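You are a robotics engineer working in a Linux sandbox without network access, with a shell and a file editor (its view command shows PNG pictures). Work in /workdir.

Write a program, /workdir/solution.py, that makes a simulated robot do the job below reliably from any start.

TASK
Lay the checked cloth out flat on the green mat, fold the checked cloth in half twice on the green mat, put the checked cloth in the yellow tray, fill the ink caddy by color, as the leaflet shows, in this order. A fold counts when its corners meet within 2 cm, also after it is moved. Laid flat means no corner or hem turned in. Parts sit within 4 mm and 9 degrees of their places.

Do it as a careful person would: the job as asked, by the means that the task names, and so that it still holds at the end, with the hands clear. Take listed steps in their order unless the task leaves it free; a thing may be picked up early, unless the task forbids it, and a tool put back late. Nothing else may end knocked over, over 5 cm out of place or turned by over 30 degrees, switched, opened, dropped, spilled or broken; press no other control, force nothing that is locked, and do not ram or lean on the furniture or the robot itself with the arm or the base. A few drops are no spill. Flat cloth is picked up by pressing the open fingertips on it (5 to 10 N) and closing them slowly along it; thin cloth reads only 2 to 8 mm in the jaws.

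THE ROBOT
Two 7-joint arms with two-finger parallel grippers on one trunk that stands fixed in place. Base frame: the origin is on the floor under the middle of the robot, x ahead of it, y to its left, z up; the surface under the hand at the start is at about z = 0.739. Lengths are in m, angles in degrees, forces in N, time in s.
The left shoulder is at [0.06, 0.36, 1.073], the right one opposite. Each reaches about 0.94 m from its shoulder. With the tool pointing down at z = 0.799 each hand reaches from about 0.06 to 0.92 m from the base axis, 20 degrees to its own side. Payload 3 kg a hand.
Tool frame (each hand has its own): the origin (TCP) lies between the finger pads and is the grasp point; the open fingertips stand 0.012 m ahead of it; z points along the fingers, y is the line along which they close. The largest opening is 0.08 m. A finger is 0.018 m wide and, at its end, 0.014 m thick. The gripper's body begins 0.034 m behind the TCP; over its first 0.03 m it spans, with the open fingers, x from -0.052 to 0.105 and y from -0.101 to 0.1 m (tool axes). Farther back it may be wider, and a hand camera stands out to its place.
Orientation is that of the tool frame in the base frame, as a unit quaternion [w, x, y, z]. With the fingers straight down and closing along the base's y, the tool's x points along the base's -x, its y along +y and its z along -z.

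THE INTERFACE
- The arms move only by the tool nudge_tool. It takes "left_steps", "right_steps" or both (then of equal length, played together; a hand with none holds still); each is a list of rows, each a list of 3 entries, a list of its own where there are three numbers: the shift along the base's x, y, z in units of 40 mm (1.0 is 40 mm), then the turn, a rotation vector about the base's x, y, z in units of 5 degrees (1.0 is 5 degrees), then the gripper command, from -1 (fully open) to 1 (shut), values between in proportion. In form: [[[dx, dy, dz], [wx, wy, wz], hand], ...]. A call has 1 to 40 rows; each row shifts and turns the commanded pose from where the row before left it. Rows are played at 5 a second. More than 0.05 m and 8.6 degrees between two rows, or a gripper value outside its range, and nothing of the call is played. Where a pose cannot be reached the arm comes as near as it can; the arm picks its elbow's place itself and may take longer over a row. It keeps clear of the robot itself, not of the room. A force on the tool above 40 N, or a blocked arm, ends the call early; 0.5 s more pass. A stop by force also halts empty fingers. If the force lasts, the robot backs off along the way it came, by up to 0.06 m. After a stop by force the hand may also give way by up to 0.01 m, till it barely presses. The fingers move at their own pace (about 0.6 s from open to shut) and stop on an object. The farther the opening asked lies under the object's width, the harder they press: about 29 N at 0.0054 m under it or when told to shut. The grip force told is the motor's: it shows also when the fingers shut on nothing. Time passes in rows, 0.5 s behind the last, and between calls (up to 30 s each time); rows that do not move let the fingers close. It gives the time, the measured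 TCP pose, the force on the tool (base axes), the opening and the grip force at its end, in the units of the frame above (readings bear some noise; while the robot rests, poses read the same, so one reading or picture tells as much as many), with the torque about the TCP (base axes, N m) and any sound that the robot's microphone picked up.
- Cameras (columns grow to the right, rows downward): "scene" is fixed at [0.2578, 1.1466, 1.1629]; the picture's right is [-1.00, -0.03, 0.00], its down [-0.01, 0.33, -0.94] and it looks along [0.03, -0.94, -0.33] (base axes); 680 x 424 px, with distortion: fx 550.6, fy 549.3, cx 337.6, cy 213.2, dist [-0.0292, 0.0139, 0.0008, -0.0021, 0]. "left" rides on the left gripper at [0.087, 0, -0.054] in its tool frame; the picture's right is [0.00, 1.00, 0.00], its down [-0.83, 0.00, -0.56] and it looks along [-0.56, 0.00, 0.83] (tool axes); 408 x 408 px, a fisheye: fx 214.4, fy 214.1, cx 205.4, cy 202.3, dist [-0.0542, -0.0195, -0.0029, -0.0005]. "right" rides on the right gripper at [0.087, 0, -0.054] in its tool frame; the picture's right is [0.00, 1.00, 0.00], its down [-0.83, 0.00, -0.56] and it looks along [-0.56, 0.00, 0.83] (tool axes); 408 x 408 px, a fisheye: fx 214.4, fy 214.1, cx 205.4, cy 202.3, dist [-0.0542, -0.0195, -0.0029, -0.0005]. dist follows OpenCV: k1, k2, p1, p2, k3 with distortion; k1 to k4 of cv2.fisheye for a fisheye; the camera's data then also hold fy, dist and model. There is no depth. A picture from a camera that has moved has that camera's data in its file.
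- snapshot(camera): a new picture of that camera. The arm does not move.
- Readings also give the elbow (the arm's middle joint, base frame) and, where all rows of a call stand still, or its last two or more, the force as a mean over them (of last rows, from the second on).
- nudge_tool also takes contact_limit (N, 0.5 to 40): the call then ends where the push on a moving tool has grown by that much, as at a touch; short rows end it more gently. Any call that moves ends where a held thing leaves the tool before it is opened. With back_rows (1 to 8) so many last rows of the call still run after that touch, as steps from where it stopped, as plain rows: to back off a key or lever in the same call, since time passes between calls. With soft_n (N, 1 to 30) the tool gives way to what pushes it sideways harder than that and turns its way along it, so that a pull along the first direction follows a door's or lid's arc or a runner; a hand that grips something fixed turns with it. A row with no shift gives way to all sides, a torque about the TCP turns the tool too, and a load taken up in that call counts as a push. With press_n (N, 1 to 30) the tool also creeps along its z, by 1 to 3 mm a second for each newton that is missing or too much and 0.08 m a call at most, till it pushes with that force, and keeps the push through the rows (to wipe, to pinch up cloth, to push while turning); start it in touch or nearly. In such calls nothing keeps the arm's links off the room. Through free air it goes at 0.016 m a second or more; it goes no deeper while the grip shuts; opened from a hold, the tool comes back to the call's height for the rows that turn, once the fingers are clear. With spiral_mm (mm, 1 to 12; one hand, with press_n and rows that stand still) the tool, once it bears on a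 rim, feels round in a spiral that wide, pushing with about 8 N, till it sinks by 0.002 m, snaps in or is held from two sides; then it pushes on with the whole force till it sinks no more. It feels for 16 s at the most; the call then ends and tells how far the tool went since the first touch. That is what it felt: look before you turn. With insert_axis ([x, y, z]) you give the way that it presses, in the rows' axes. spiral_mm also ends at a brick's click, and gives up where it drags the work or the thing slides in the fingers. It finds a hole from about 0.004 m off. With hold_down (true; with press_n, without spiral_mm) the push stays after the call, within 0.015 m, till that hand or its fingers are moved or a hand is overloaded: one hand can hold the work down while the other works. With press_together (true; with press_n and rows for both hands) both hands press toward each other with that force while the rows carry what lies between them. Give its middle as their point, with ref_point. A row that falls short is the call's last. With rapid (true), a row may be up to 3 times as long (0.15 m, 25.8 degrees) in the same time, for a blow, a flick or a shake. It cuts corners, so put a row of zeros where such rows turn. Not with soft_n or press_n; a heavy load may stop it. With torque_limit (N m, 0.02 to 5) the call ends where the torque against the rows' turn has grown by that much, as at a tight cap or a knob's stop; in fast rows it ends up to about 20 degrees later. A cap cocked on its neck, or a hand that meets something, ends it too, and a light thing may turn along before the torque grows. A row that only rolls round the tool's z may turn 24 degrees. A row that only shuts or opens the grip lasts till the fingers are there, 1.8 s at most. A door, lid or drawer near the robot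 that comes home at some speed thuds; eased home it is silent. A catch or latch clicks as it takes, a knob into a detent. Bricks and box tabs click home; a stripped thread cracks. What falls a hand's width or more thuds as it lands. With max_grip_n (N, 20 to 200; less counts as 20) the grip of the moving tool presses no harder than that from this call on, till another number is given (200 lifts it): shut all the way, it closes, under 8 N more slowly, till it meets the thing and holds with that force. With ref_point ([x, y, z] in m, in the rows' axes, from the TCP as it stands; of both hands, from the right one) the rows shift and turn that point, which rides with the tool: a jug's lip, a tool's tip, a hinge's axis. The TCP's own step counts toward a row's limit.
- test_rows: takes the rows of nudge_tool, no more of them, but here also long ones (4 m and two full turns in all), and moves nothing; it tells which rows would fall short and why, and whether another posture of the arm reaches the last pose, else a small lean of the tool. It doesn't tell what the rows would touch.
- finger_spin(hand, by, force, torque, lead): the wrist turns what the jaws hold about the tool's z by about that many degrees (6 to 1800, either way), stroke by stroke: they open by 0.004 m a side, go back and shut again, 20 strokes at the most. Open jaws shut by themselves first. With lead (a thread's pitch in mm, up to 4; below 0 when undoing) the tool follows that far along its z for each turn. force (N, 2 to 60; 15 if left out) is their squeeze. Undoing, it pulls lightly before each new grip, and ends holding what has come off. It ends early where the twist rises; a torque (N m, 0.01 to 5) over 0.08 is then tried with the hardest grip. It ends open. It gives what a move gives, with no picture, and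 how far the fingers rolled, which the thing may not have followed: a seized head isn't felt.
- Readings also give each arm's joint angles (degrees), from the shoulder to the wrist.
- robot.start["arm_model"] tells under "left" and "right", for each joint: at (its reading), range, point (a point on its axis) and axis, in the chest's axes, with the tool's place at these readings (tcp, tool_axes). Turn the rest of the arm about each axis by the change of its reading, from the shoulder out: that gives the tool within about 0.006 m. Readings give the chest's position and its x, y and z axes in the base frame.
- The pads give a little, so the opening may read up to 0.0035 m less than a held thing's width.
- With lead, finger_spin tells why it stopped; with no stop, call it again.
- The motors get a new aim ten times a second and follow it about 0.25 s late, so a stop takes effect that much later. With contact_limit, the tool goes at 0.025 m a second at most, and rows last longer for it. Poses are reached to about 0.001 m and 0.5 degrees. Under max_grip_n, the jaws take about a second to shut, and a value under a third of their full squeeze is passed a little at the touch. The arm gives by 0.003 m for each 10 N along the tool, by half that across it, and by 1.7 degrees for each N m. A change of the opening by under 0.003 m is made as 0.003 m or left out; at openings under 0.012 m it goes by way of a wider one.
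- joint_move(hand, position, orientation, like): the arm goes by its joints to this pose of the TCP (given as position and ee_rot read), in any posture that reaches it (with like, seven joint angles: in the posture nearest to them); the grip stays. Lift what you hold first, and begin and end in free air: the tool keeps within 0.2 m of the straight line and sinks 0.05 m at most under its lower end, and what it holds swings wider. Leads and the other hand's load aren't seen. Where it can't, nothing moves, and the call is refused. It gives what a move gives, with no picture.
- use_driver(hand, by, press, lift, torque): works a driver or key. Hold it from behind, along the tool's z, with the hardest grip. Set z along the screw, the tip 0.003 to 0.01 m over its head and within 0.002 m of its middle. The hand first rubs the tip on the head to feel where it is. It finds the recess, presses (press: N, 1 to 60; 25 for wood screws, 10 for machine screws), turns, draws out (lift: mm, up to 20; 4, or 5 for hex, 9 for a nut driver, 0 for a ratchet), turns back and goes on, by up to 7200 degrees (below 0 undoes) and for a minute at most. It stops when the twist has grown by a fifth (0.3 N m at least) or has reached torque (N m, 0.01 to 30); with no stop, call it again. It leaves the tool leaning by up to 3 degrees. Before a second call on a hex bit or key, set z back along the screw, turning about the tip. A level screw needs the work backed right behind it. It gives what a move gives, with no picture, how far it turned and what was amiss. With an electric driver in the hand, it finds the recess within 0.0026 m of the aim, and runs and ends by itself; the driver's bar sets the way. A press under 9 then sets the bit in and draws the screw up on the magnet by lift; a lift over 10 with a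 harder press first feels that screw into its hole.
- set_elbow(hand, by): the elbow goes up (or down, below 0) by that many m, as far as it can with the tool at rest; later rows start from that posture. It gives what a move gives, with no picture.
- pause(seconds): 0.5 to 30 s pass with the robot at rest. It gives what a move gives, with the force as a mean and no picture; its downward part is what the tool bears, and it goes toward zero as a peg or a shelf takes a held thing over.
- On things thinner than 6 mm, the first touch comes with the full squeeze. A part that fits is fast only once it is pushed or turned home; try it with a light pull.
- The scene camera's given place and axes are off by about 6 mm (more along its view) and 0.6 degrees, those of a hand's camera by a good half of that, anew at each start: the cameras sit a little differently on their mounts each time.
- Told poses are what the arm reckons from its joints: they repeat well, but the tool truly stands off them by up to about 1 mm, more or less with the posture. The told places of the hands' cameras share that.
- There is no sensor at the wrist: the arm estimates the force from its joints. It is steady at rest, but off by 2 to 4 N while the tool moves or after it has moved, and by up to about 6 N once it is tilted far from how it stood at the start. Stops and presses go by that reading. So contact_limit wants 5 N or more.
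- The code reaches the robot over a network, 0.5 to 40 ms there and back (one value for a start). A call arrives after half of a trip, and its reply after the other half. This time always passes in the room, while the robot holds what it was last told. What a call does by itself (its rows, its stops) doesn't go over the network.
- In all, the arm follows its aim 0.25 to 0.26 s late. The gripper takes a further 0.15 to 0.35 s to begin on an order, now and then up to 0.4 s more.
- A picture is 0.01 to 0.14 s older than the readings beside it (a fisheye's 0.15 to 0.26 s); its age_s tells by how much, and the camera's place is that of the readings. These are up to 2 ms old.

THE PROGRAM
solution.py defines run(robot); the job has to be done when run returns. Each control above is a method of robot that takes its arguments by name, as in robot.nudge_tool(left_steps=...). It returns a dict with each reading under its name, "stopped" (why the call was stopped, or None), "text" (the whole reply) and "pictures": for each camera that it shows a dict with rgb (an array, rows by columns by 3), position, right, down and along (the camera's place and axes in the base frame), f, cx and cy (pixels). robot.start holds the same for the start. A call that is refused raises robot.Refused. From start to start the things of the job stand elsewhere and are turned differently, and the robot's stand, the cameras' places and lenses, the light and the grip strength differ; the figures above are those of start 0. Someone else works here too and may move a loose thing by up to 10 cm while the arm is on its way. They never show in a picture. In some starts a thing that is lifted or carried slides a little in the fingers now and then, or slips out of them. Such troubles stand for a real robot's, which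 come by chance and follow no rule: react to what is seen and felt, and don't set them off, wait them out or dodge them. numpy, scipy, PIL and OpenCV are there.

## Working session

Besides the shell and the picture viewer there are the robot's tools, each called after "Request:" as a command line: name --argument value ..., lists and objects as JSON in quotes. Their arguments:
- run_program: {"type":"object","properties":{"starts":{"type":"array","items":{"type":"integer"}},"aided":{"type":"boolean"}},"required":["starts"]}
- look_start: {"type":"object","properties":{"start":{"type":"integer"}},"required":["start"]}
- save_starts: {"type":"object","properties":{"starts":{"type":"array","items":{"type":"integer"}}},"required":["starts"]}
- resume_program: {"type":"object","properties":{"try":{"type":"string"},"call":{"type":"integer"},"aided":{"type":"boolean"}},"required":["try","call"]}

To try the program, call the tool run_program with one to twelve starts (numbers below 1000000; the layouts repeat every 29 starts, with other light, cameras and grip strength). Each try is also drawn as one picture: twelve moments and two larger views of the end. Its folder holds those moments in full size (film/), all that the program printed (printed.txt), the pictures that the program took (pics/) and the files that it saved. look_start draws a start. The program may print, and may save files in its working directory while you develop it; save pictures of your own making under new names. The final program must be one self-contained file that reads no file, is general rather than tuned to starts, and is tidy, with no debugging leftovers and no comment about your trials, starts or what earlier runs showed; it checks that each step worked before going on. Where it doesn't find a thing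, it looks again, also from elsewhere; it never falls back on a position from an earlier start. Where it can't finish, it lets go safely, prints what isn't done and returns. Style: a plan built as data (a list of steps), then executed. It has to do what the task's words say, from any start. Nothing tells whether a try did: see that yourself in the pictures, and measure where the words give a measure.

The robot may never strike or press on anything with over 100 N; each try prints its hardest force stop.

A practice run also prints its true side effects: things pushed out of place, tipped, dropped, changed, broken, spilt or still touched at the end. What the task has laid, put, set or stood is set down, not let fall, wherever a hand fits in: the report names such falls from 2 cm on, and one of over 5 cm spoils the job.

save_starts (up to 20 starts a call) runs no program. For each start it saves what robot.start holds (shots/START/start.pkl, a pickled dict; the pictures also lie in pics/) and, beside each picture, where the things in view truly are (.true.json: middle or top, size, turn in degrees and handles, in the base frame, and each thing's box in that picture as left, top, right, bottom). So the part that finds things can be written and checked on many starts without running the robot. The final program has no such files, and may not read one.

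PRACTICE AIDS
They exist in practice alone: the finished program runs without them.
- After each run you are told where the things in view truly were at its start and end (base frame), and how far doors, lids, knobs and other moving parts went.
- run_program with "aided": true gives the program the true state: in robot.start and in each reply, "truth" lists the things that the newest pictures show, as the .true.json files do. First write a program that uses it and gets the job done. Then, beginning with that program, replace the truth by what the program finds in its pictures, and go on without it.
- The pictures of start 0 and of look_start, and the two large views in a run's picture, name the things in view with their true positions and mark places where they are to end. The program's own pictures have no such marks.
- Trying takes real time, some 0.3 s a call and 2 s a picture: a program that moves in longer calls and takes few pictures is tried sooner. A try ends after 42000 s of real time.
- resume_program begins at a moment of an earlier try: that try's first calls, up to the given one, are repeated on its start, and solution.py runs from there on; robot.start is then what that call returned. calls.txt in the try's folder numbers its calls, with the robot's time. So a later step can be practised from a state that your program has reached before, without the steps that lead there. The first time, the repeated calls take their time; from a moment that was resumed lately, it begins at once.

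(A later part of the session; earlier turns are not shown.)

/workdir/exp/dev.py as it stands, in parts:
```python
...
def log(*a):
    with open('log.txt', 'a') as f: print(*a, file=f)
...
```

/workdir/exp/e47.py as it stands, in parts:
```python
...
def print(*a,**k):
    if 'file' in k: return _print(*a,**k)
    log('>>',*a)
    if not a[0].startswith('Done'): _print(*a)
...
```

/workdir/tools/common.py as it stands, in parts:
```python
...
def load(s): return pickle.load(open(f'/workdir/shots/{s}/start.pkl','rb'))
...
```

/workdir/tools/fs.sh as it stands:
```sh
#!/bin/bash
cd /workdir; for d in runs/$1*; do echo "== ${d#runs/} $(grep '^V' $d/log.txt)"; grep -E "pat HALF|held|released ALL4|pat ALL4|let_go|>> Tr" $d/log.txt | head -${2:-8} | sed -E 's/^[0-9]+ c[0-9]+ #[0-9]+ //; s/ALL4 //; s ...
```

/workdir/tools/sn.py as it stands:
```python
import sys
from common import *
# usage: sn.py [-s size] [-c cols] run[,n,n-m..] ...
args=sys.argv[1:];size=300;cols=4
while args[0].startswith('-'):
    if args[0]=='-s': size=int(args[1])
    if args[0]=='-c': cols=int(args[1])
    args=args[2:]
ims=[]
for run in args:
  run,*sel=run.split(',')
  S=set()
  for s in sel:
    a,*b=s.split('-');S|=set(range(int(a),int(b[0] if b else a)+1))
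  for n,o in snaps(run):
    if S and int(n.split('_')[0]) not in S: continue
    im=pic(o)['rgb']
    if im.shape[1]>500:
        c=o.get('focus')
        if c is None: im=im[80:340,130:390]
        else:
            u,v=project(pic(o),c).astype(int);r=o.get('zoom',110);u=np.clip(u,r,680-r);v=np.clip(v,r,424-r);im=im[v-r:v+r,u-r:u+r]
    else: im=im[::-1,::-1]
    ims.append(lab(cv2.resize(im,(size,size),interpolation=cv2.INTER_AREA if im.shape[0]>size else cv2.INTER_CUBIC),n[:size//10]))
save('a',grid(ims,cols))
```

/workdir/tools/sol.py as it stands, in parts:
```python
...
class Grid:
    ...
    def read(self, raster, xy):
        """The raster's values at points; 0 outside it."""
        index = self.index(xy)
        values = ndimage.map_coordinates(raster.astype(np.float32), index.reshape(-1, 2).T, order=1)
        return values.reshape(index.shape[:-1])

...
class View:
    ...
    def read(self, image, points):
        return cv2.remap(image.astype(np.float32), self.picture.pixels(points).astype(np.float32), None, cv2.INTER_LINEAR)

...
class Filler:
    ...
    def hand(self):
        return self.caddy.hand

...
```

Request:
run_program --starts '[1,3,8,10,13,21,0,7,12]' --aided true

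```text
start 1: the program ran to its end; ended at 313 s after 191 calls; force stops 1, the hardest at 49 N; side effects: none; picture: runs/101_start1/film.png
truly, at the start (base frame, m): checked cloth middle [0.368, 0.483, 0.728], its own corners [[0.255, 0.632, 0.669], [0.271, 0.331, 0.674], [0.52, 0.344, 0.736], [0.498, 0.645, 0.734]], 88% lying open; green mat top [0.493, 0.154, 0.735], turned -87.0 degrees; yellow tray top [0.636, 0.489, 0.737], turned -98.0 degrees; pink ink cube middle [0.346, -0.169, 0.744], turned 147.0 degrees; pink dauber middle [0.404, -0.158, 0.759], turned 121.0 degrees; pink ink refill middle [0.467, -0.12, 0.763], turned -83.0 degrees; yellow ink cube middle [0.329, -0.251, 0.744], turned -7.0 degrees; yellow dauber middle [0.39, -0.102, 0.759], turned -155.0 degrees; yellow ink refill middle [0.459, -0.168, 0.763], turned -171.0 degrees; blue ink cube middle [0.455, -0.219, 0.744], turned 49.0 degrees; blue dauber middle [0.397, -0.262, 0.759], turned -72.0 degrees; blue ink refill middle [0.464, -0.279, 0.763], turned -136.0 degrees; yellow tray middle [0.636, 0.489, 0.747], turned -98.0 degrees; oak ink caddy middle [0.605, -0.166, 0.744], turned -87.0 degrees; folded blue baby t-shirt middle [0.462, 0.747, 0.762]
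truly, at the end (base frame, m): checked cloth middle [0.634, 0.504, 0.744], its own corners [[0.558, 0.449, 0.738], [0.562, 0.443, 0.744], [0.564, 0.435, 0.741], [0.56, 0.455, 0.74]], 24% lying open; green mat top [0.493, 0.154, 0.735], turned -87.0 degrees; yellow tray top [0.636, 0.489, 0.737], turned -98.0 degrees; pink ink cube middle [0.346, -0.169, 0.744], turned 147.0 degrees; pink dauber middle [0.404, -0.158, 0.759], turned 121.0 degrees; pink ink refill middle [0.467, -0.12, 0.763], turned -83.0 degrees; yellow ink cube middle [0.329, -0.251, 0.744], turned -7.0 degrees; yellow dauber middle [0.39, -0.102, 0.759], turned -155.0 degrees; yellow ink refill middle [0.459, -0.168, 0.763], turned -171.0 degrees; blue ink cube middle [0.455, -0.219, 0.744], turned 49.0 degrees; blue dauber middle [0.397, -0.262, 0.759], turned -72.0 degrees; blue ink refill middle [0.464, -0.279, 0.763], turned -136.0 degrees; yellow tray middle [0.636, 0.489, 0.747], turned -98.0 degrees; folded blue baby t-shirt middle [0.462, 0.747, 0.762]; folded blue baby t-shirt middle [0.457, 0.741, 0.743]; oak ink caddy middle [0.605, -0.166, 0.744], turned -87.0 degrees

start 3: the program ran to its end; ended at 384 s after 240 calls; force stops 1, the hardest at 40 N; side effects: none; picture: runs/101_start3/film.png
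truly, at the start (base frame, m): checked cloth middle [0.618, 0.273, 0.731], its own corners [[0.529, 0.449, 0.682], [0.5, 0.151, 0.663], [0.731, 0.099, 0.741], [0.784, 0.397, 0.738]], 86% lying open; green mat top [0.689, -0.094, 0.739], turned -97.0 degrees; yellow tray top [0.88, 0.222, 0.741], turned -109.0 degrees; pink ink cube middle [0.485, -0.4, 0.747], turned -158.0 degrees; pink dauber middle [0.611, -0.484, 0.763], turned 113.0 degrees; pink ink refill middle [0.617, -0.405, 0.767], turned 163.0 degrees; yellow ink cube middle [0.472, -0.463, 0.747], turned 125.0 degrees; yellow dauber middle [0.621, -0.361, 0.763], turned 176.0 degrees; yellow ink refill middle [0.545, -0.464, 0.767], turned 87.0 degrees; blue ink cube middle [0.533, -0.348, 0.747], turned -96.0 degrees; blue dauber middle [0.569, -0.409, 0.763], turned -173.0 degrees; blue ink refill middle [0.641, -0.309, 0.767], turned 3.0 degrees; yellow tray middle [0.88, 0.222, 0.751], turned -109.0 degrees; oak ink caddy middle [0.749, -0.428, 0.748], turned -97.0 degrees
truly, at the end (base frame, m): checked cloth middle [0.676, -0.176, 0.743], its own corners [[0.599, -0.138, 0.74], [0.582, -0.145, 0.746], [0.579, -0.148, 0.746], [0.599, -0.147, 0.741]], 28% lying open; green mat top [0.689, -0.094, 0.739], turned -97.0 degrees; yellow tray top [0.88, 0.222, 0.741], turned -109.0 degrees; pink ink cube middle [0.485, -0.4, 0.747], turned -158.0 degrees; pink dauber middle [0.611, -0.484, 0.763], turned 113.0 degrees; pink ink refill middle [0.617, -0.405, 0.767], turned 163.0 degrees; yellow ink cube middle [0.472, -0.463, 0.747], turned 125.0 degrees; yellow dauber middle [0.621, -0.361, 0.763], turned 176.0 degrees; yellow ink refill middle [0.545, -0.464, 0.767], turned 87.0 degrees; blue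 ink cube middle [0.533, -0.348, 0.747], turned -96.0 degrees; blue dauber middle [0.569, -0.409, 0.763], turned -173.0 degrees; blue ink refill middle [0.641, -0.309, 0.767], turned 3.0 degrees; ink caddy leaflet middle [0.981, -0.297, 0.87], turned -95.0 degrees; oak ink caddy middle [0.749, -0.428, 0.748], turned -97.0 degrees; yellow tray middle [0.88, 0.222, 0.751], turned -109.0 degrees
Trouble: the fingers did not catch all layers of the cloth
Trouble: the cloth is not to be seen
Trouble: a hand met something on its way
Trouble: a hand cannot reach its goal
Not done: lay the cloth out flat on the mat
Not done: fold the cloth in half
Not done: fold the cloth in half again
Not done: put the cloth in the tray

start 8: the program ran to its end; ended at 329 s after 195 calls; force stops 0; side effects: none; picture: runs/101_start8/film.png
truly, at the start (base frame, m): checked cloth middle [0.363, 0.378, 0.737], its own corners [[0.259, 0.538, 0.681], [0.272, 0.236, 0.667], [0.502, 0.226, 0.747], [0.503, 0.529, 0.745]], 84% lying open; green mat top [0.494, 0.043, 0.746], turned -88.0 degrees; yellow tray top [0.642, 0.406, 0.748], turned -98.0 degrees; pink ink cube middle [0.347, -0.26, 0.755], turned -90.0 degrees; pink dauber middle [0.471, -0.352, 0.77], turned -20.0 degrees; pink ink refill middle [0.468, -0.221, 0.774], turned -158.0 degrees; yellow ink cube middle [0.337, -0.377, 0.755], turned -72.0 degrees; yellow dauber middle [0.403, -0.217, 0.77], turned -149.0 degrees; yellow ink refill middle [0.386, -0.36, 0.774], turned -98.0 degrees; blue ink cube middle [0.346, -0.193, 0.755], turned -11.0 degrees; blue dauber middle [0.47, -0.271, 0.77], turned -74.0 degrees; blue ink refill middle [0.56, -0.392, 0.774], turned -82.0 degrees; oak ink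 caddy middle [0.603, -0.278, 0.755], turned -88.0 degrees; ink caddy leaflet middle [0.85, -0.051, 0.877], turned -99.0 degrees; yellow tray middle [0.642, 0.406, 0.758], turned -98.0 degrees
truly, at the end (base frame, m): checked cloth middle [0.641, 0.421, 0.755], its own corners [[0.57, 0.361, 0.749], [0.565, 0.348, 0.756], [0.568, 0.346, 0.754], [0.575, 0.361, 0.751]], 28% lying open; green mat top [0.494, 0.043, 0.746], turned -88.0 degrees; yellow tray top [0.642, 0.406, 0.748], turned -98.0 degrees; pink ink cube middle [0.347, -0.26, 0.755], turned -90.0 degrees; pink dauber middle [0.471, -0.352, 0.77], turned -20.0 degrees; pink ink refill middle [0.468, -0.221, 0.774], turned -158.0 degrees; yellow ink cube middle [0.337, -0.377, 0.755], turned -72.0 degrees; yellow dauber middle [0.403, -0.217, 0.77], turned -149.0 degrees; yellow ink refill middle [0.386, -0.36, 0.774], turned -98.0 degrees; blue ink cube middle [0.346, -0.193, 0.755], turned -11.0 degrees; blue dauber middle [0.47, -0.271, 0.77], turned -74.0 degrees; blue ink refill middle [0.56, -0.392, 0.774], turned -82.0 degrees; yellow tray middle [0.642, 0.406, 0.758], turned -98.0 degrees; folded blue baby t-shirt middle [0.467, 0.636, 0.773]; folded blue baby t-shirt middle [0.462, 0.63, 0.754]; oak ink caddy middle [0.603, -0.278, 0.755], turned -88.0 degrees

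start 10: the program ran to its end; ended at 314 s after 188 calls; force stops 0; side effects: none; picture: runs/101_start10/film.png
truly, at the start (base frame, m): checked cloth middle [0.359, 0.494, 0.74], its own corners [[0.254, 0.656, 0.688], [0.271, 0.356, 0.664], [0.497, 0.34, 0.751], [0.5, 0.643, 0.749]], 84% lying open; green mat top [0.503, 0.151, 0.75], turned -86.0 degrees; yellow tray top [0.648, 0.495, 0.752], turned -95.0 degrees; pink ink cube middle [0.348, -0.173, 0.758], turned 76.0 degrees; pink dauber middle [0.486, -0.238, 0.774], turned -99.0 degrees; pink ink refill middle [0.493, -0.184, 0.778], turned -78.0 degrees; yellow ink cube middle [0.368, -0.25, 0.758], turned -133.0 degrees; yellow dauber middle [0.421, -0.089, 0.774], turned 131.0 degrees; yellow ink refill middle [0.409, -0.186, 0.778], turned -143.0 degrees; blue ink cube middle [0.36, -0.088, 0.758], turned -47.0 degrees; blue dauber middle [0.486, -0.133, 0.774], turned -53.0 degrees; blue ink refill middle [0.404, -0.142, 0.778], turned -93.0 degrees; oak ink caddy middle [0.623, -0.166, 0.759], turned -86.0 degrees; ink caddy leaflet middle [0.842, 0.033, 0.881], turned -80.0 degrees; yellow tray middle [0.648, 0.495, 0.762], turned -95.0 degrees
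truly, at the end (base frame, m): checked cloth middle [0.653, 0.501, 0.758], its own corners [[0.572, 0.442, 0.753], [0.576, 0.442, 0.764], [0.575, 0.432, 0.76], [0.581, 0.441, 0.755]], 28% lying open; green mat top [0.503, 0.151, 0.75], turned -86.0 degrees; yellow tray top [0.648, 0.495, 0.752], turned -95.0 degrees; pink ink cube middle [0.348, -0.173, 0.758], turned 76.0 degrees; pink dauber middle [0.486, -0.238, 0.774], turned -99.0 degrees; pink ink refill middle [0.493, -0.184, 0.778], turned -78.0 degrees; yellow ink cube middle [0.368, -0.25, 0.758], turned -133.0 degrees; yellow dauber middle [0.421, -0.089, 0.774], turned 131.0 degrees; yellow ink refill middle [0.409, -0.186, 0.778], turned -143.0 degrees; blue ink cube middle [0.36, -0.088, 0.758], turned -47.0 degrees; blue dauber middle [0.486, -0.133, 0.774], turned -53.0 degrees; blue ink refill middle [0.404, -0.142, 0.778], turned -93.0 degrees; yellow tray middle [0.648, 0.495, 0.762], turned -95.0 degrees; folded blue baby t-shirt middle [0.456, 0.744, 0.777]; folded blue baby t-shirt middle [0.451, 0.737, 0.757]; oak ink caddy middle [0.623, -0.166, 0.759], turned -86.0 degrees

start 13: the program ran to its end; ended at 172 s after 114 calls; force stops 0; side effects: none; picture: runs/101_start13/film.png
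truly, at the start (base frame, m): checked cloth middle [0.529, 0.363, 0.742], its own corners [[0.438, 0.513, 0.67], [0.405, 0.214, 0.702], [0.671, 0.213, 0.748], [0.668, 0.512, 0.758]], 88% lying open; green mat top [0.602, 0.009, 0.749], turned -96.0 degrees; yellow tray top [0.83, 0.32, 0.751], turned -108.0 degrees; pink ink cube middle [0.415, -0.305, 0.758], turned -96.0 degrees; pink dauber middle [0.543, -0.331, 0.773], turned 84.0 degrees; pink ink refill middle [0.441, -0.215, 0.777], turned 162.0 degrees; yellow ink cube middle [0.399, -0.374, 0.758], turned -85.0 degrees; yellow dauber middle [0.48, -0.275, 0.773], turned -88.0 degrees; yellow ink refill middle [0.526, -0.389, 0.777], turned -98.0 degrees; blue ink cube middle [0.549, -0.235, 0.758], turned -131.0 degrees; blue dauber middle [0.466, -0.35, 0.773], turned 99.0 degrees; blue ink refill middle [0.542, -0.285, 0.777], turned -94.0 degrees; oak ink caddy middle [0.664, -0.325, 0.758], turned -96.0 degrees; ink caddy leaflet middle [0.946, -0.108, 0.88], turned -110.0 degrees; yellow tray middle [0.83, 0.32, 0.761], turned -108.0 degrees; folded blue baby t-shirt middle [0.663, 0.6, 0.776]
truly, at the end (base frame, m): checked cloth middle [0.611, 0.025, 0.751], its own corners [[0.474, 0.199, 0.75], [0.444, -0.103, 0.752], [0.74, -0.114, 0.75], [0.774, 0.154, 0.751]], 98% lying open; green mat top [0.602, 0.009, 0.749], turned -96.0 degrees; yellow tray top [0.83, 0.32, 0.751], turned -108.0 degrees; pink ink cube middle [0.415, -0.305, 0.758], turned -96.0 degrees; pink dauber middle [0.543, -0.331, 0.773], turned 84.0 degrees; pink ink refill middle [0.441, -0.215, 0.777], turned 162.0 degrees; yellow ink cube middle [0.399, -0.374, 0.758], turned -85.0 degrees; yellow dauber middle [0.48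, -0.275, 0.773], turned -88.0 degrees; yellow ink refill middle [0.526, -0.389, 0.777], turned -98.0 degrees; blue ink cube middle [0.549, -0.235, 0.758], turned -131.0 degrees; blue dauber middle [0.466, -0.35, 0.773], turned 99.0 degrees; blue ink refill middle [0.542, -0.285, 0.777], turned -94.0 degrees; ink caddy leaflet middle [0.946, -0.108, 0.88], turned -110.0 degrees; yellow tray middle [0.83, 0.32, 0.761], turned -108.0 degrees; oak ink caddy middle [0.664, -0.325, 0.758], turned -96.0 degrees
Not done: lay the cloth out flat on the mat
Not done: fold the cloth in half
Not done: fold the cloth in half again
Not done: put the cloth in the tray

start 21: the program ran to its end; ended at 330 s after 201 calls; force stops 0; side effects: none; picture: runs/101_start21/film.png
truly, at the start (base frame, m): checked cloth middle [0.543, 0.29, 0.733], its own corners [[0.421, 0.447, 0.688], [0.453, 0.148, 0.663], [0.688, 0.141, 0.741], [0.682, 0.444, 0.739]], 86% lying open; green mat top [0.689, -0.038, 0.74], turned -84.0 degrees; yellow tray top [0.803, 0.347, 0.742], turned -79.0 degrees; pink ink cube middle [0.617, -0.372, 0.749], turned 69.0 degrees; pink dauber middle [0.617, -0.454, 0.764], turned -104.0 degrees; pink ink refill middle [0.689, -0.276, 0.768], turned 115.0 degrees; yellow ink cube middle [0.558, -0.44, 0.749], turned 121.0 degrees; yellow dauber middle [0.616, -0.315, 0.764], turned -88.0 degrees; yellow ink refill middle [0.688, -0.375, 0.768], turned -133.0 degrees; blue ink cube middle [0.547, -0.345, 0.749], turned 36.0 degrees; blue dauber middle [0.618, -0.265, 0.764], turned 33.0 degrees; blue ink refill middle [0.699, -0.437, 0.768], turned -38.0 degrees; oak ink caddy middle [0.817, -0.351, 0.749], turned -84.0 degrees
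truly, at the end (base frame, m): checked cloth middle [0.8, 0.358, 0.747], its own corners [[0.744, 0.282, 0.743], [0.75, 0.267, 0.75], [0.754, 0.266, 0.749], [0.753, 0.282, 0.745]], 28% lying open; green mat top [0.689, -0.038, 0.74], turned -84.0 degrees; yellow tray top [0.803, 0.347, 0.742], turned -79.0 degrees; pink ink cube middle [0.617, -0.372, 0.749], turned 69.0 degrees; pink dauber middle [0.617, -0.454, 0.764], turned -104.0 degrees; pink ink refill middle [0.689, -0.276, 0.768], turned 115.0 degrees; yellow ink cube middle [0.558, -0.44, 0.749], turned 121.0 degrees; yellow dauber middle [0.616, -0.315, 0.764], turned -88.0 degrees; yellow ink refill middle [0.688, -0.375, 0.768], turned -133.0 degrees; blue ink cube middle [0.547, -0.345, 0.749], turned 36.0 degrees; blue dauber middle [0.618, -0.265, 0.764], turned 33.0 degrees; blue ink refill middle [0.699, -0.437, 0.768], turned -38.0 degrees; yellow tray middle [0.803, 0.347, 0.752], turned -79.0 degrees; folded blue baby t-shirt middle [0.625, 0.554, 0.767]; folded blue baby t-shirt middle [0.62, 0.547, 0.748]

start 0: the program ran to its end; ended at 351 s after 209 calls; force stops 0; side effects: none; picture: runs/101_start0/film.png
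truly, at the start (base frame, m): checked cloth middle [0.328, 0.424, 0.734], its own corners [[0.221, 0.569, 0.667], [0.217, 0.268, 0.691], [0.48, 0.283, 0.742], [0.459, 0.585, 0.74]], 89% lying open; green mat top [0.433, 0.11, 0.741], turned -91.0 degrees; yellow tray top [0.581, 0.479, 0.743], turned -79.0 degrees; pink ink cube middle [0.265, -0.217, 0.75], turned -97.0 degrees; pink dauber middle [0.362, -0.264, 0.765], turned -29.0 degrees; pink ink refill middle [0.402, -0.15, 0.769], turned -87.0 degrees; yellow ink cube middle [0.3, -0.275, 0.75], turned 171.0 degrees; yellow dauber middle [0.316, -0.115, 0.765], turned -15.0 degrees; yellow ink refill middle [0.414, -0.245, 0.769], turned -78.0 degrees; blue ink cube middle [0.259, -0.155, 0.75], turned 32.0 degrees; blue dauber middle [0.318, -0.182, 0.765], turned -92.0 degrees; blue ink refill middle [0.356, -0.317, 0.769], turned -41.0 degrees; ink caddy leaflet middle [0.772, -0.036, 0.872], turned -104.0 degrees; oak ink caddy middle [0.526, -0.216, 0.75], turned -91.0 degrees; yellow tray middle [0.581, 0.479, 0.753], turned -79.0 degrees
truly, at the end (base frame, m): checked cloth middle [0.585, 0.495, 0.749], its own corners [[0.536, 0.417, 0.747], [0.531, 0.413, 0.757], [0.541, 0.413, 0.754], [0.544, 0.418, 0.748]], 27% lying open; green mat top [0.433, 0.11, 0.741], turned -91.0 degrees; yellow tray top [0.581, 0.479, 0.743], turned -79.0 degrees; pink ink cube middle [0.265, -0.217, 0.75], turned -97.0 degrees; pink dauber middle [0.362, -0.264, 0.765], turned -29.0 degrees; pink ink refill middle [0.402, -0.15, 0.769], turned -87.0 degrees; yellow ink cube middle [0.3, -0.275, 0.75], turned 171.0 degrees; yellow dauber middle [0.316, -0.115, 0.765], turned -15.0 degrees; yellow ink refill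 middle [0.414, -0.245, 0.769], turned -78.0 degrees; blue ink cube middle [0.259, -0.155, 0.75], turned 32.0 degrees; blue dauber middle [0.318, -0.182, 0.765], turned -92.0 degrees; blue ink refill middle [0.356, -0.317, 0.769], turned -41.0 degrees; yellow tray middle [0.581, 0.479, 0.753], turned -79.0 degrees; folded blue baby t-shirt middle [0.438, 0.704, 0.768]; folded blue baby t-shirt middle [0.432, 0.698, 0.749]; oak ink caddy middle [0.526, -0.216, 0.75], turned -91.0 degrees

start 7: the program ran to its end; ended at 355 s after 215 calls; force stops 0; side effects: none; picture: runs/101_start7/film.png
truly, at the start (base frame, m): checked cloth middle [0.627, 0.322, 0.735], its own corners [[0.534, 0.498, 0.689], [0.515, 0.198, 0.665], [0.743, 0.151, 0.744], [0.79, 0.45, 0.742]], 86% lying open; green mat top [0.715, -0.021, 0.743], turned -94.0 degrees; yellow tray top [0.883, 0.296, 0.745], turned -95.0 degrees; pink ink cube middle [0.62, -0.446, 0.752], turned -3.0 degrees; pink dauber middle [0.556, -0.293, 0.767], turned -155.0 degrees; pink ink refill middle [0.558, -0.361, 0.771], turned -154.0 degrees; yellow ink cube middle [0.538, -0.417, 0.752], turned -50.0 degrees; yellow dauber middle [0.646, -0.24, 0.767], turned 27.0 degrees; yellow ink refill middle [0.625, -0.372, 0.771], turned -96.0 degrees; blue ink cube middle [0.67, -0.396, 0.752], turned -172.0 degrees; blue dauber middle [0.661, -0.32, 0.767], turned 61.0 degrees; blue ink refill middle [0.673, -0.448, 0.771], turned -91.0 degrees; oak ink caddy middle [0.787, -0.352, 0.752], turned -94.0 degrees
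truly, at the end (base frame, m): checked cloth middle [0.882, 0.3, 0.751], its own corners [[0.801, 0.235, 0.746], [0.803, 0.244, 0.755], [0.811, 0.229, 0.753], [0.812, 0.237, 0.748]], 27% lying open; green mat top [0.715, -0.021, 0.743], turned -94.0 degrees; yellow tray top [0.883, 0.296, 0.745], turned -95.0 degrees; pink ink cube middle [0.62, -0.446, 0.752], turned -3.0 degrees; pink dauber middle [0.556, -0.293, 0.767], turned -155.0 degrees; pink ink refill middle [0.558, -0.361, 0.771], turned -154.0 degrees; yellow ink cube middle [0.538, -0.417, 0.752], turned -50.0 degrees; yellow dauber middle [0.646, -0.24, 0.767], turned 27.0 degrees; yellow ink refill middle [0.625, -0.372, 0.771], turned -96.0 degrees; blue ink cube middle [0.67, -0.396, 0.752], turned -172.0 degrees; blue dauber middle [0.661, -0.32, 0.767], turned 61.0 degrees; blue ink refill middle [0.673, -0.448, 0.771], turned -91.0 degrees; yellow tray middle [0.883, 0.296, 0.755], turned -95.0 degrees; folded blue baby t-shirt middle [0.756, 0.572, 0.77]; folded blue baby t-shirt middle [0.75, 0.566, 0.751]

start 12: the program ran to its end; ended at 315 s after 190 calls; force stops 1, the hardest at 40 N; side effects: none; picture: runs/101_start12/film.png
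truly, at the start (base frame, m): checked cloth middle [0.441, 0.434, 0.738], its own corners [[0.344, 0.607, 0.689], [0.335, 0.307, 0.666], [0.561, 0.266, 0.747], [0.599, 0.566, 0.745]], 85% lying open; green mat top [0.54, 0.103, 0.746], turned -93.0 degrees; yellow tray top [0.745, 0.434, 0.748], turned -125.0 degrees; pink ink cube middle [0.365, -0.214, 0.755], turned -98.0 degrees; pink dauber middle [0.48, -0.213, 0.77], turned -18.0 degrees; pink ink refill middle [0.495, -0.146, 0.774], turned 96.0 degrees; yellow ink cube middle [0.341, -0.272, 0.755], turned -107.0 degrees; yellow dauber middle [0.435, -0.129, 0.77], turned -92.0 degrees; yellow ink refill middle [0.409, -0.271, 0.774], turned 94.0 degrees; blue ink cube middle [0.375, -0.139, 0.755], turned 29.0 degrees; blue dauber middle [0.415, -0.318, 0.77], turned 17.0 degrees; blue ink refill middle [0.471, -0.264, 0.774], turned -155.0 degrees; oak ink caddy middle [0.622, -0.226, 0.755], turned -93.0 degrees; ink caddy leaflet middle [0.878, 0.006, 0.877], turned -106.0 degrees; yellow tray middle [0.745, 0.434, 0.758], turned -125.0 degrees; folded blue baby t-shirt middle [0.564, 0.697, 0.773]
truly, at the end (base frame, m): checked cloth middle [0.752, 0.446, 0.754], its own corners [[0.662, 0.433, 0.751], [0.658, 0.409, 0.752], [0.656, 0.407, 0.749], [0.663, 0.425, 0.749]], 26% lying open; green mat top [0.54, 0.103, 0.746], turned -93.0 degrees; yellow tray top [0.745, 0.434, 0.748], turned -125.0 degrees; pink ink cube middle [0.365, -0.214, 0.755], turned -98.0 degrees; pink dauber middle [0.48, -0.213, 0.77], turned -18.0 degrees; pink ink refill middle [0.495, -0.146, 0.774], turned 96.0 degrees; yellow ink cube middle [0.341, -0.272, 0.755], turned -107.0 degrees; yellow dauber middle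 [0.435, -0.129, 0.77], turned -92.0 degrees; yellow ink refill middle [0.409, -0.271, 0.774], turned 94.0 degrees; blue ink cube middle [0.375, -0.139, 0.755], turned 29.0 degrees; blue dauber middle [0.415, -0.318, 0.77], turned 17.0 degrees; blue ink refill middle [0.471, -0.264, 0.774], turned -155.0 degrees; yellow tray middle [0.745, 0.434, 0.758], turned -125.0 degrees; folded blue baby t-shirt middle [0.564, 0.697, 0.773]; folded blue baby t-shirt middle [0.559, 0.691, 0.754]; oak ink caddy middle [0.622, -0.226, 0.755], turned -93.0 degrees
```

```bash
cd /workdir && tools/fs.sh 101 | grep -v let_go
```

```text
== 101_start0 V A
pat HALF [[12,3,-2],[2,-2,-2]] top 12
held2 43 [[1,1,1],[16,-1,-34],[19,-13,-36]] x503 top 47
released 13 [[6,4,-2],[-2,6,-7],[1,-6,-9]] x500 top 28
pat 15 [[9,8,-5],[1,12,-9],[5,0,-11]] x500 top 21
held3 20 [[9,-7,-8],[10,-4,-16],[6,0,-16]] x619 top 37
released 16 [[10,-2,-3],[13,3,-9],[6,3,-10]] x606 top 26
pat 17 [[10,-2,-3],[14,2,-9],[6,3,-10]] x606 top 26
== 101_start1 V A
pat HALF [[9,3,-2],[-4,-9,-2]] top 11
held2 60 [[33,6,-1],[35,-14,-39],[37,-23,-41]] x570 top 47
released 25 [[5,0,-1],[-14,-9,-4],[-11,-18,-6]] x571 top 25
pat 24 [[5,0,-1],[-12,-8,-4],[-11,-17,-6]] x568 top 21
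held3 24 [[-1,-7,-2],[-10,8,-11],[-15,11,-10]] x506 top 47
released 22 [[2,-8,-3],[-6,12,-4],[-10,8,-6]] x490 top 34
pat 20 [[3,-8,-3],[-4,12,-4],[-5,5,-6]] x490 top 30
== 101_start10 V A
pat HALF [[9,-1,-1],[-5,-3,0]] top 16
held2 54 [[17,-2,-1],[29,-5,-43],[28,-15,-44]] x576 top 45
released 15 [[6,-2,-3],[-5,-1,-8],[-6,-10,-10]] x575 top 27
pat 16 [[9,1,-3],[-4,1,-7],[-3,-7,-9]] x579 top 17
held3 18 [[3,-8,2],[0,1,-10],[-6,4,-8]] x548 top 49
released 13 [[-1,-10,-5],[5,-1,-10],[-4,0,-12]] x531 top 22
pat 13 [[0,-10,-4],[5,-1,-9],[-4,0,-11]] x531 top 23
== 101_start12 V C
pat HALF [[8,4,-2],[-4,-3,-1]] top 10
held2 48 [[5,-6,-5],[14,-6,-40],[19,-14,-42]] x605 top 43
released 22 [[4,-2,-2],[-17,-8,-4],[-12,-16,-6]] x605 top 33
pat 24 [[4,-2,-2],[-17,-7,-4],[-16,-14,-6]] x587 top 28
held3 31 [[-2,-5,-1],[-13,12,-13],[-16,17,-17]] x306 top 47
released 26 [[0,-3,-3],[-5,15,-1],[-10,21,2]] x294 top 26
pat 27 [[0,-3,-3],[-5,16,-3],[-10,22,-1]] x294 top 25
== 101_start13 V B
== 101_start21 V C
pat HALF [[10,2,-2],[-1,-2,-1]] top 13
held2 48 [[8,1,-1],[12,0,-42],[14,-12,-44]] x744 top 51
released 20 [[4,4,-1],[-14,4,-5],[-12,-6,-7]] x746 top 26
pat 23 [[2,2,0],[-18,4,-4],[-18,-7,-6]] x732 top 17
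held3 28 [[2,-2,-5],[-5,11,-18],[-12,18,-18]] x800 top 51
released 20 [[4,-2,-1],[6,14,-5],[-3,16,-7]] x784 top 23
pat 20 [[4,-2,-1],[6,14,-5],[-3,16,-7]] x784 top 23
== 101_start3 V B
pat HALF [[8,2,-2],[-2,-3,-1]] top 14
held2 57 [[5,-4,0],[28,-1,-45],[30,-8,-47]] x766 top 49
released 20 [[4,-1,-1],[-15,1,-4],[-13,-7,-6]] x766 top 23
pat 21 [[4,0,-1],[-15,3,-4],[-16,-5,-6]] x754 top 16
>> Trouble: the fingers did not catch all layers of the cloth
>> Trouble: the cloth is not to be seen
>> Trouble: a hand met something on its way
== 101_start7 V B
pat HALF [[10,6,-2],[5,2,-1]] top 14
held2 48 [[1,1,6],[17,-1,-34],[22,-11,-36]] x788 top 49
released 15 [[11,7,-2],[2,4,-7],[6,-6,-9]] x788 top 30
pat 18 [[14,10,-2],[4,8,-7],[10,-1,-9]] x793 top 27
held3 18 [[10,-15,-1],[7,-7,-9],[2,-8,-4]] x802 top 48
released 17 [[9,-14,-1],[10,-6,-6],[-1,-9,-8]] x777 top 35
pat 17 [[9,-14,-2],[10,-6,-7],[-1,-9,-9]] x777 top 34
== 101_start8 V C
pat HALF [[8,4,-2],[-2,-2,-1]] top 14
held2 48 [[2,-2,-2],[15,0,-42],[18,-9,-44]] x565 top 45
released 15 [[2,2,-1],[-12,6,-5],[-9,-3,-7]] x565 top 27
pat 17 [[1,2,-2],[-15,7,-5],[-15,-2,-7]] x547 top 17
held3 26 [[-3,-5,-6],[-4,8,-19],[-10,13,-21]] x525 top 55
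released 18 [[2,-2,-1],[7,15,-4],[1,14,-6]] x514 top 27
pat 17 [[3,-2,-2],[8,14,-5],[3,14,-7]] x514 top 24
```

```bash
cd /workdir && grep -H "!!" runs/101*/log.txt | cut -c6-190 | head -20; grep -v "^survey" runs/101_start13/log.txt | cut -c1-130; grep -A12 "pat ALL4" runs/101_start3/log.txt | cut -c1-130; cat > tools/f2.py <<'E'
import pickle,numpy as np,glob,sys,re
for d in sorted(sum((glob.glob('/workdir/runs/%s_*'%r) for r in sys.argv[1:]),[])):
    fs=sorted(glob.glob(d+'/snap*_s_*'));k=[i for i,f in enumerate(fs) if 'held2' in f]
    if not k: continue
    k=k[0];hand=re.search(r'hold (\w+)',open(d+'/log.txt').read()).group(1)
    O=[pickle.load(open(f,'rb')) for f in fs[k-2:k+2]]
    m=[x for x in O[0]['truth'] if x['name']=='green mat'][0];y=np.radians(m['yaw']+90);A=np.array([[np.cos(y),np.sin(y)],[-np.sin(y),np.cos(y)]])
    L=lambda p:((np.array(p)[...,:2]-m['top'][:2])@A.T*1000)
    try: C=[L([x for x in o['truth'] if x['name']=='checked cloth'][0]['own_corners']) for o in O]
    except IndexError: continue
    H=[L(o[hand+'_position']) for o in O];f=lambda v:str(np.round(v).astype(int).tolist()).replace(' ','')
    print(d[14:],hand[0],'take-c1',f(H[1]-C[0][1]),'c0 moved',f(C[1][0]-C[0][0]),f(C[2][0]-C[1][0]),'put-c0',f(H[2]-C[2][0]),'c1-put',f(C[3][1]-H[2]),'c1-c0',f(C[3][1]-C[3][0]))
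E
python3 tools/f2.py 101
```

```text
101_start1/log.txt:   !! 112.9 fold_once._w.pinch stopped in row 3 (left hand): the force on the tool passed its limit at 49 N (the readings are from after the 
101_start12/log.txt:   !! 34.1 feel_mat.touch_down.glide stopped in row 6 (left hand): the force on the tool passed its limit at 40 N (the readings are from after the 
101_start3/log.txt:   !! 372.7 travel.move.glide stopped in row 1 (right hand): the force on the tool passed its limit at 40 N (the readings are from after the
101_start3/log.txt:   !! 374.1 lift.move.glide left hand out of reach, approached as far as the arm can: row 4 (row 4: the arm would meet the other arm; shor
101_start3/log.txt:   !! 374.8 lift.move.glide left hand out of reach, approached as far as the arm can: row 1 (row 1: the arm would meet the other arm; shor
101_start3/log.txt:   !! 375.5 lift.move.glide left hand out of reach, approached as far as the arm can: row 1 (row 1: the arm would meet the other arm; shor
V B
>> Done: find the mat and the table's edge
   sight [12] at [-77,344] size [218,297] yaw 3.6 area 0.71 gaps [9,10,0,9]
63 c38 #13 pinch 1.9 sides [257, 302, 263, 273] top 21 0.86
71 c45 #14 unpleat sides [295, 301, 284, 248] top 18 0.96
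   sight [15] at [-58,275] size [262,290] yaw 8.4 area 0.83 gaps [2,23,8,22]
94 c59 #16 slide sides [303, 303, 289, 248] top 19 0.95
   sight [17, 18] at [-19,25] size [289,294] yaw -4.4 area 0.93 gaps [6,5,4,20]
113 c73 #19 slide 11.5 sides [302, 303, 296, 270] top 13 1.0
   sight [20, 21] at [1,23] size [296,297] yaw -1.7 area 0.97 gaps [2,4,1,22]
   sight [22] at [0,36] size [295,271] yaw -3.1 area 0.81 gaps [3,3,87,8]
141 c92 #23 slide sides [304, 302, 265, 261] top 30 0.94
   sight [24, 25] at [-16,20] size [285,299] yaw -9.1 area 0.92 gaps [2,2,3,42]
161 c107 #26 slide 11.5 sides [303, 303, 296, 270] top 13 0.98
   sight [27, 28] at [7,18] size [298,299] yaw -1.4 area 0.98 gaps [2,5,1,23]
>> Not done: lay the cloth out flat on the mat
>> Not done: fold the cloth in half
>> Not done: fold the cloth in half again
>> Not done: put the cloth in the tray
240 c144 #39 pat ALL4 21 [[4,0,-1],[-15,3,-4],[-16,-5,-6]] x754 top 16 0.29
   sight [40] at [-4,3] size [157,149] yaw 1.8 area 0.26 gaps [2,4,4,2]
>> Done: fold the cloth in half again
   hold left -90 0 0.00 20
   sight [43] at [-4,5] size [158,149] yaw 2.0 area 0.26 gaps [2,4,4,2]
278 c163 #44 slide ALL4 20 [[-3,-3,-2],[13,8,-3],[7,14,-6]] x471 top 15 0.29
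   sight [45] at [-128,4] size [148,158] yaw -44.2 area 0.24 gaps [4,3,51,1]
   follow [-5,3] 0.6
290 c173 #46 slide ALL4 21 [[-3,-3,-2],[14,8,-4],[8,14,-6]] x475 top 15 0.29
   sight [47] at [-125,2] size [148,158] yaw -44.9 area 0.24 gaps [4,3,48,1]
   follow [-2,-1] -0.4
312 c187 #48 take_overhang 3.7 ALL4 27 [[-3,-3,-2],[6,10,-17],[6,17,-18]] x486 top 42 0.27
   tilt 30Traceback (most recent call last):
  File "/workdir/tools/f2.py", line 11, in <module>
    H=[L(o[hand+'_position']) for o in O];f=lambda v:str(np.round(v).astype(int).tolist()).replace(' ','')
         ~^^^^^^^^^^^^^^^^^^
KeyError: 'right_position'
```

```bash
cd /workdir && python3 - <<'E'
s=open('tools/f2.py').read()
s=s.replace("H=[L(o[hand+'_position']) for o in O];","""M=open(d+'/moves.txt').read().split('\\n');g=lambda k:L([float(v) for v in re.findall(r'array\\(\\[(.*?)\\]',[l for l in M if k in l][0])[1].split(',')])
    H=[0,g('_w.take_overhang {'),g('fold_again.carry')];""")
open('tools/f2.py','w').write(s)
E
python3 tools/f2.py 101; cd tools; python3 sn.py -s 420 -c 3 101_start13,12,13,14,15,21,28
```

```text
101_start0 r take-c1 [21,69] c0 moved [-2,-1] [-5,0] put-c0 [-36,76] c1-put [32,-70] c1-c0 [-1,6]
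101_start1 r take-c1 [15,67] c0 moved [-3,0] [-5,-7] put-c0 [-38,80] c1-put [50,-62] c1-c0 [11,18]
101_start10 r take-c1 [23,61] c0 moved [-2,-1] [-7,-1] put-c0 [-33,75] c1-put [37,-65] c1-c0 [6,10]
101_start12 r take-c1 [13,65] c0 moved [-3,0] [-6,0] put-c0 [-31,74] c1-put [43,-58] c1-c0 [12,16]
101_start21 r take-c1 [18,70] c0 moved [-2,0] [-12,-3] put-c0 [-29,78] c1-put [43,-71] c1-c0 [12,6]
101_start3 r take-c1 [18,67] c0 moved [-1,-1] [-4,0] put-c0 [-42,70] c1-put [56,-64] c1-c0 [13,7]
101_start7 r take-c1 [17,68] c0 moved [-6,-1] [-4,1] put-c0 [-35,73] c1-put [29,-68] c1-c0 [-6,6]
101_start8 r take-c1 [19,68] c0 moved [-2,-1] [-7,0] put-c0 [-31,73] c1-put [40,-70] c1-c0 [9,3]
```

View /workdir/v/a.png

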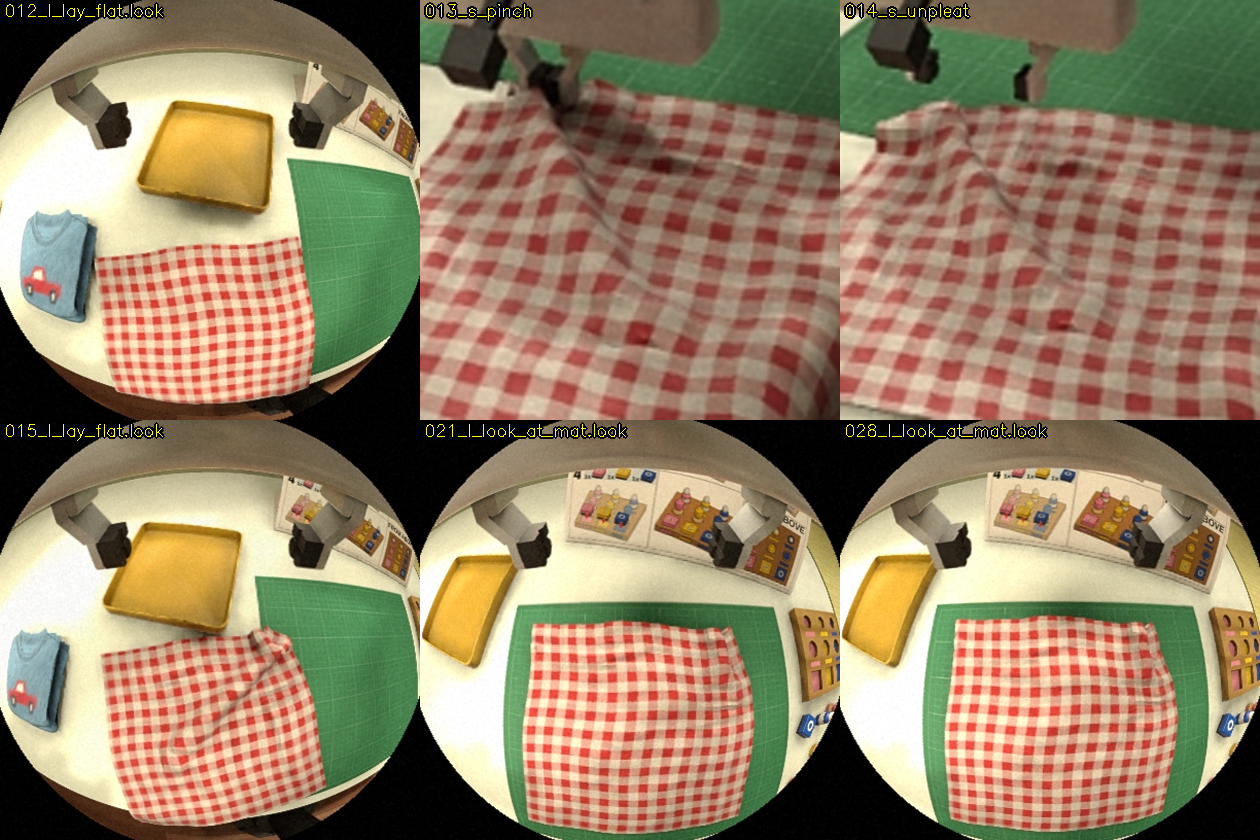

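```bash
cd /workdir/tools; python3 sn.py -s 300 -c 6 $(for s in 0 7 8 10 1 3 12 21; do d=../runs/101_start$s; n=$(ls $d | grep held2 | head -1| cut -c5-7 | sed 's/^0*//'); echo 101_start$s,$((n-1)),$n,$((n+1)); done)
```

```text
(no output)
```

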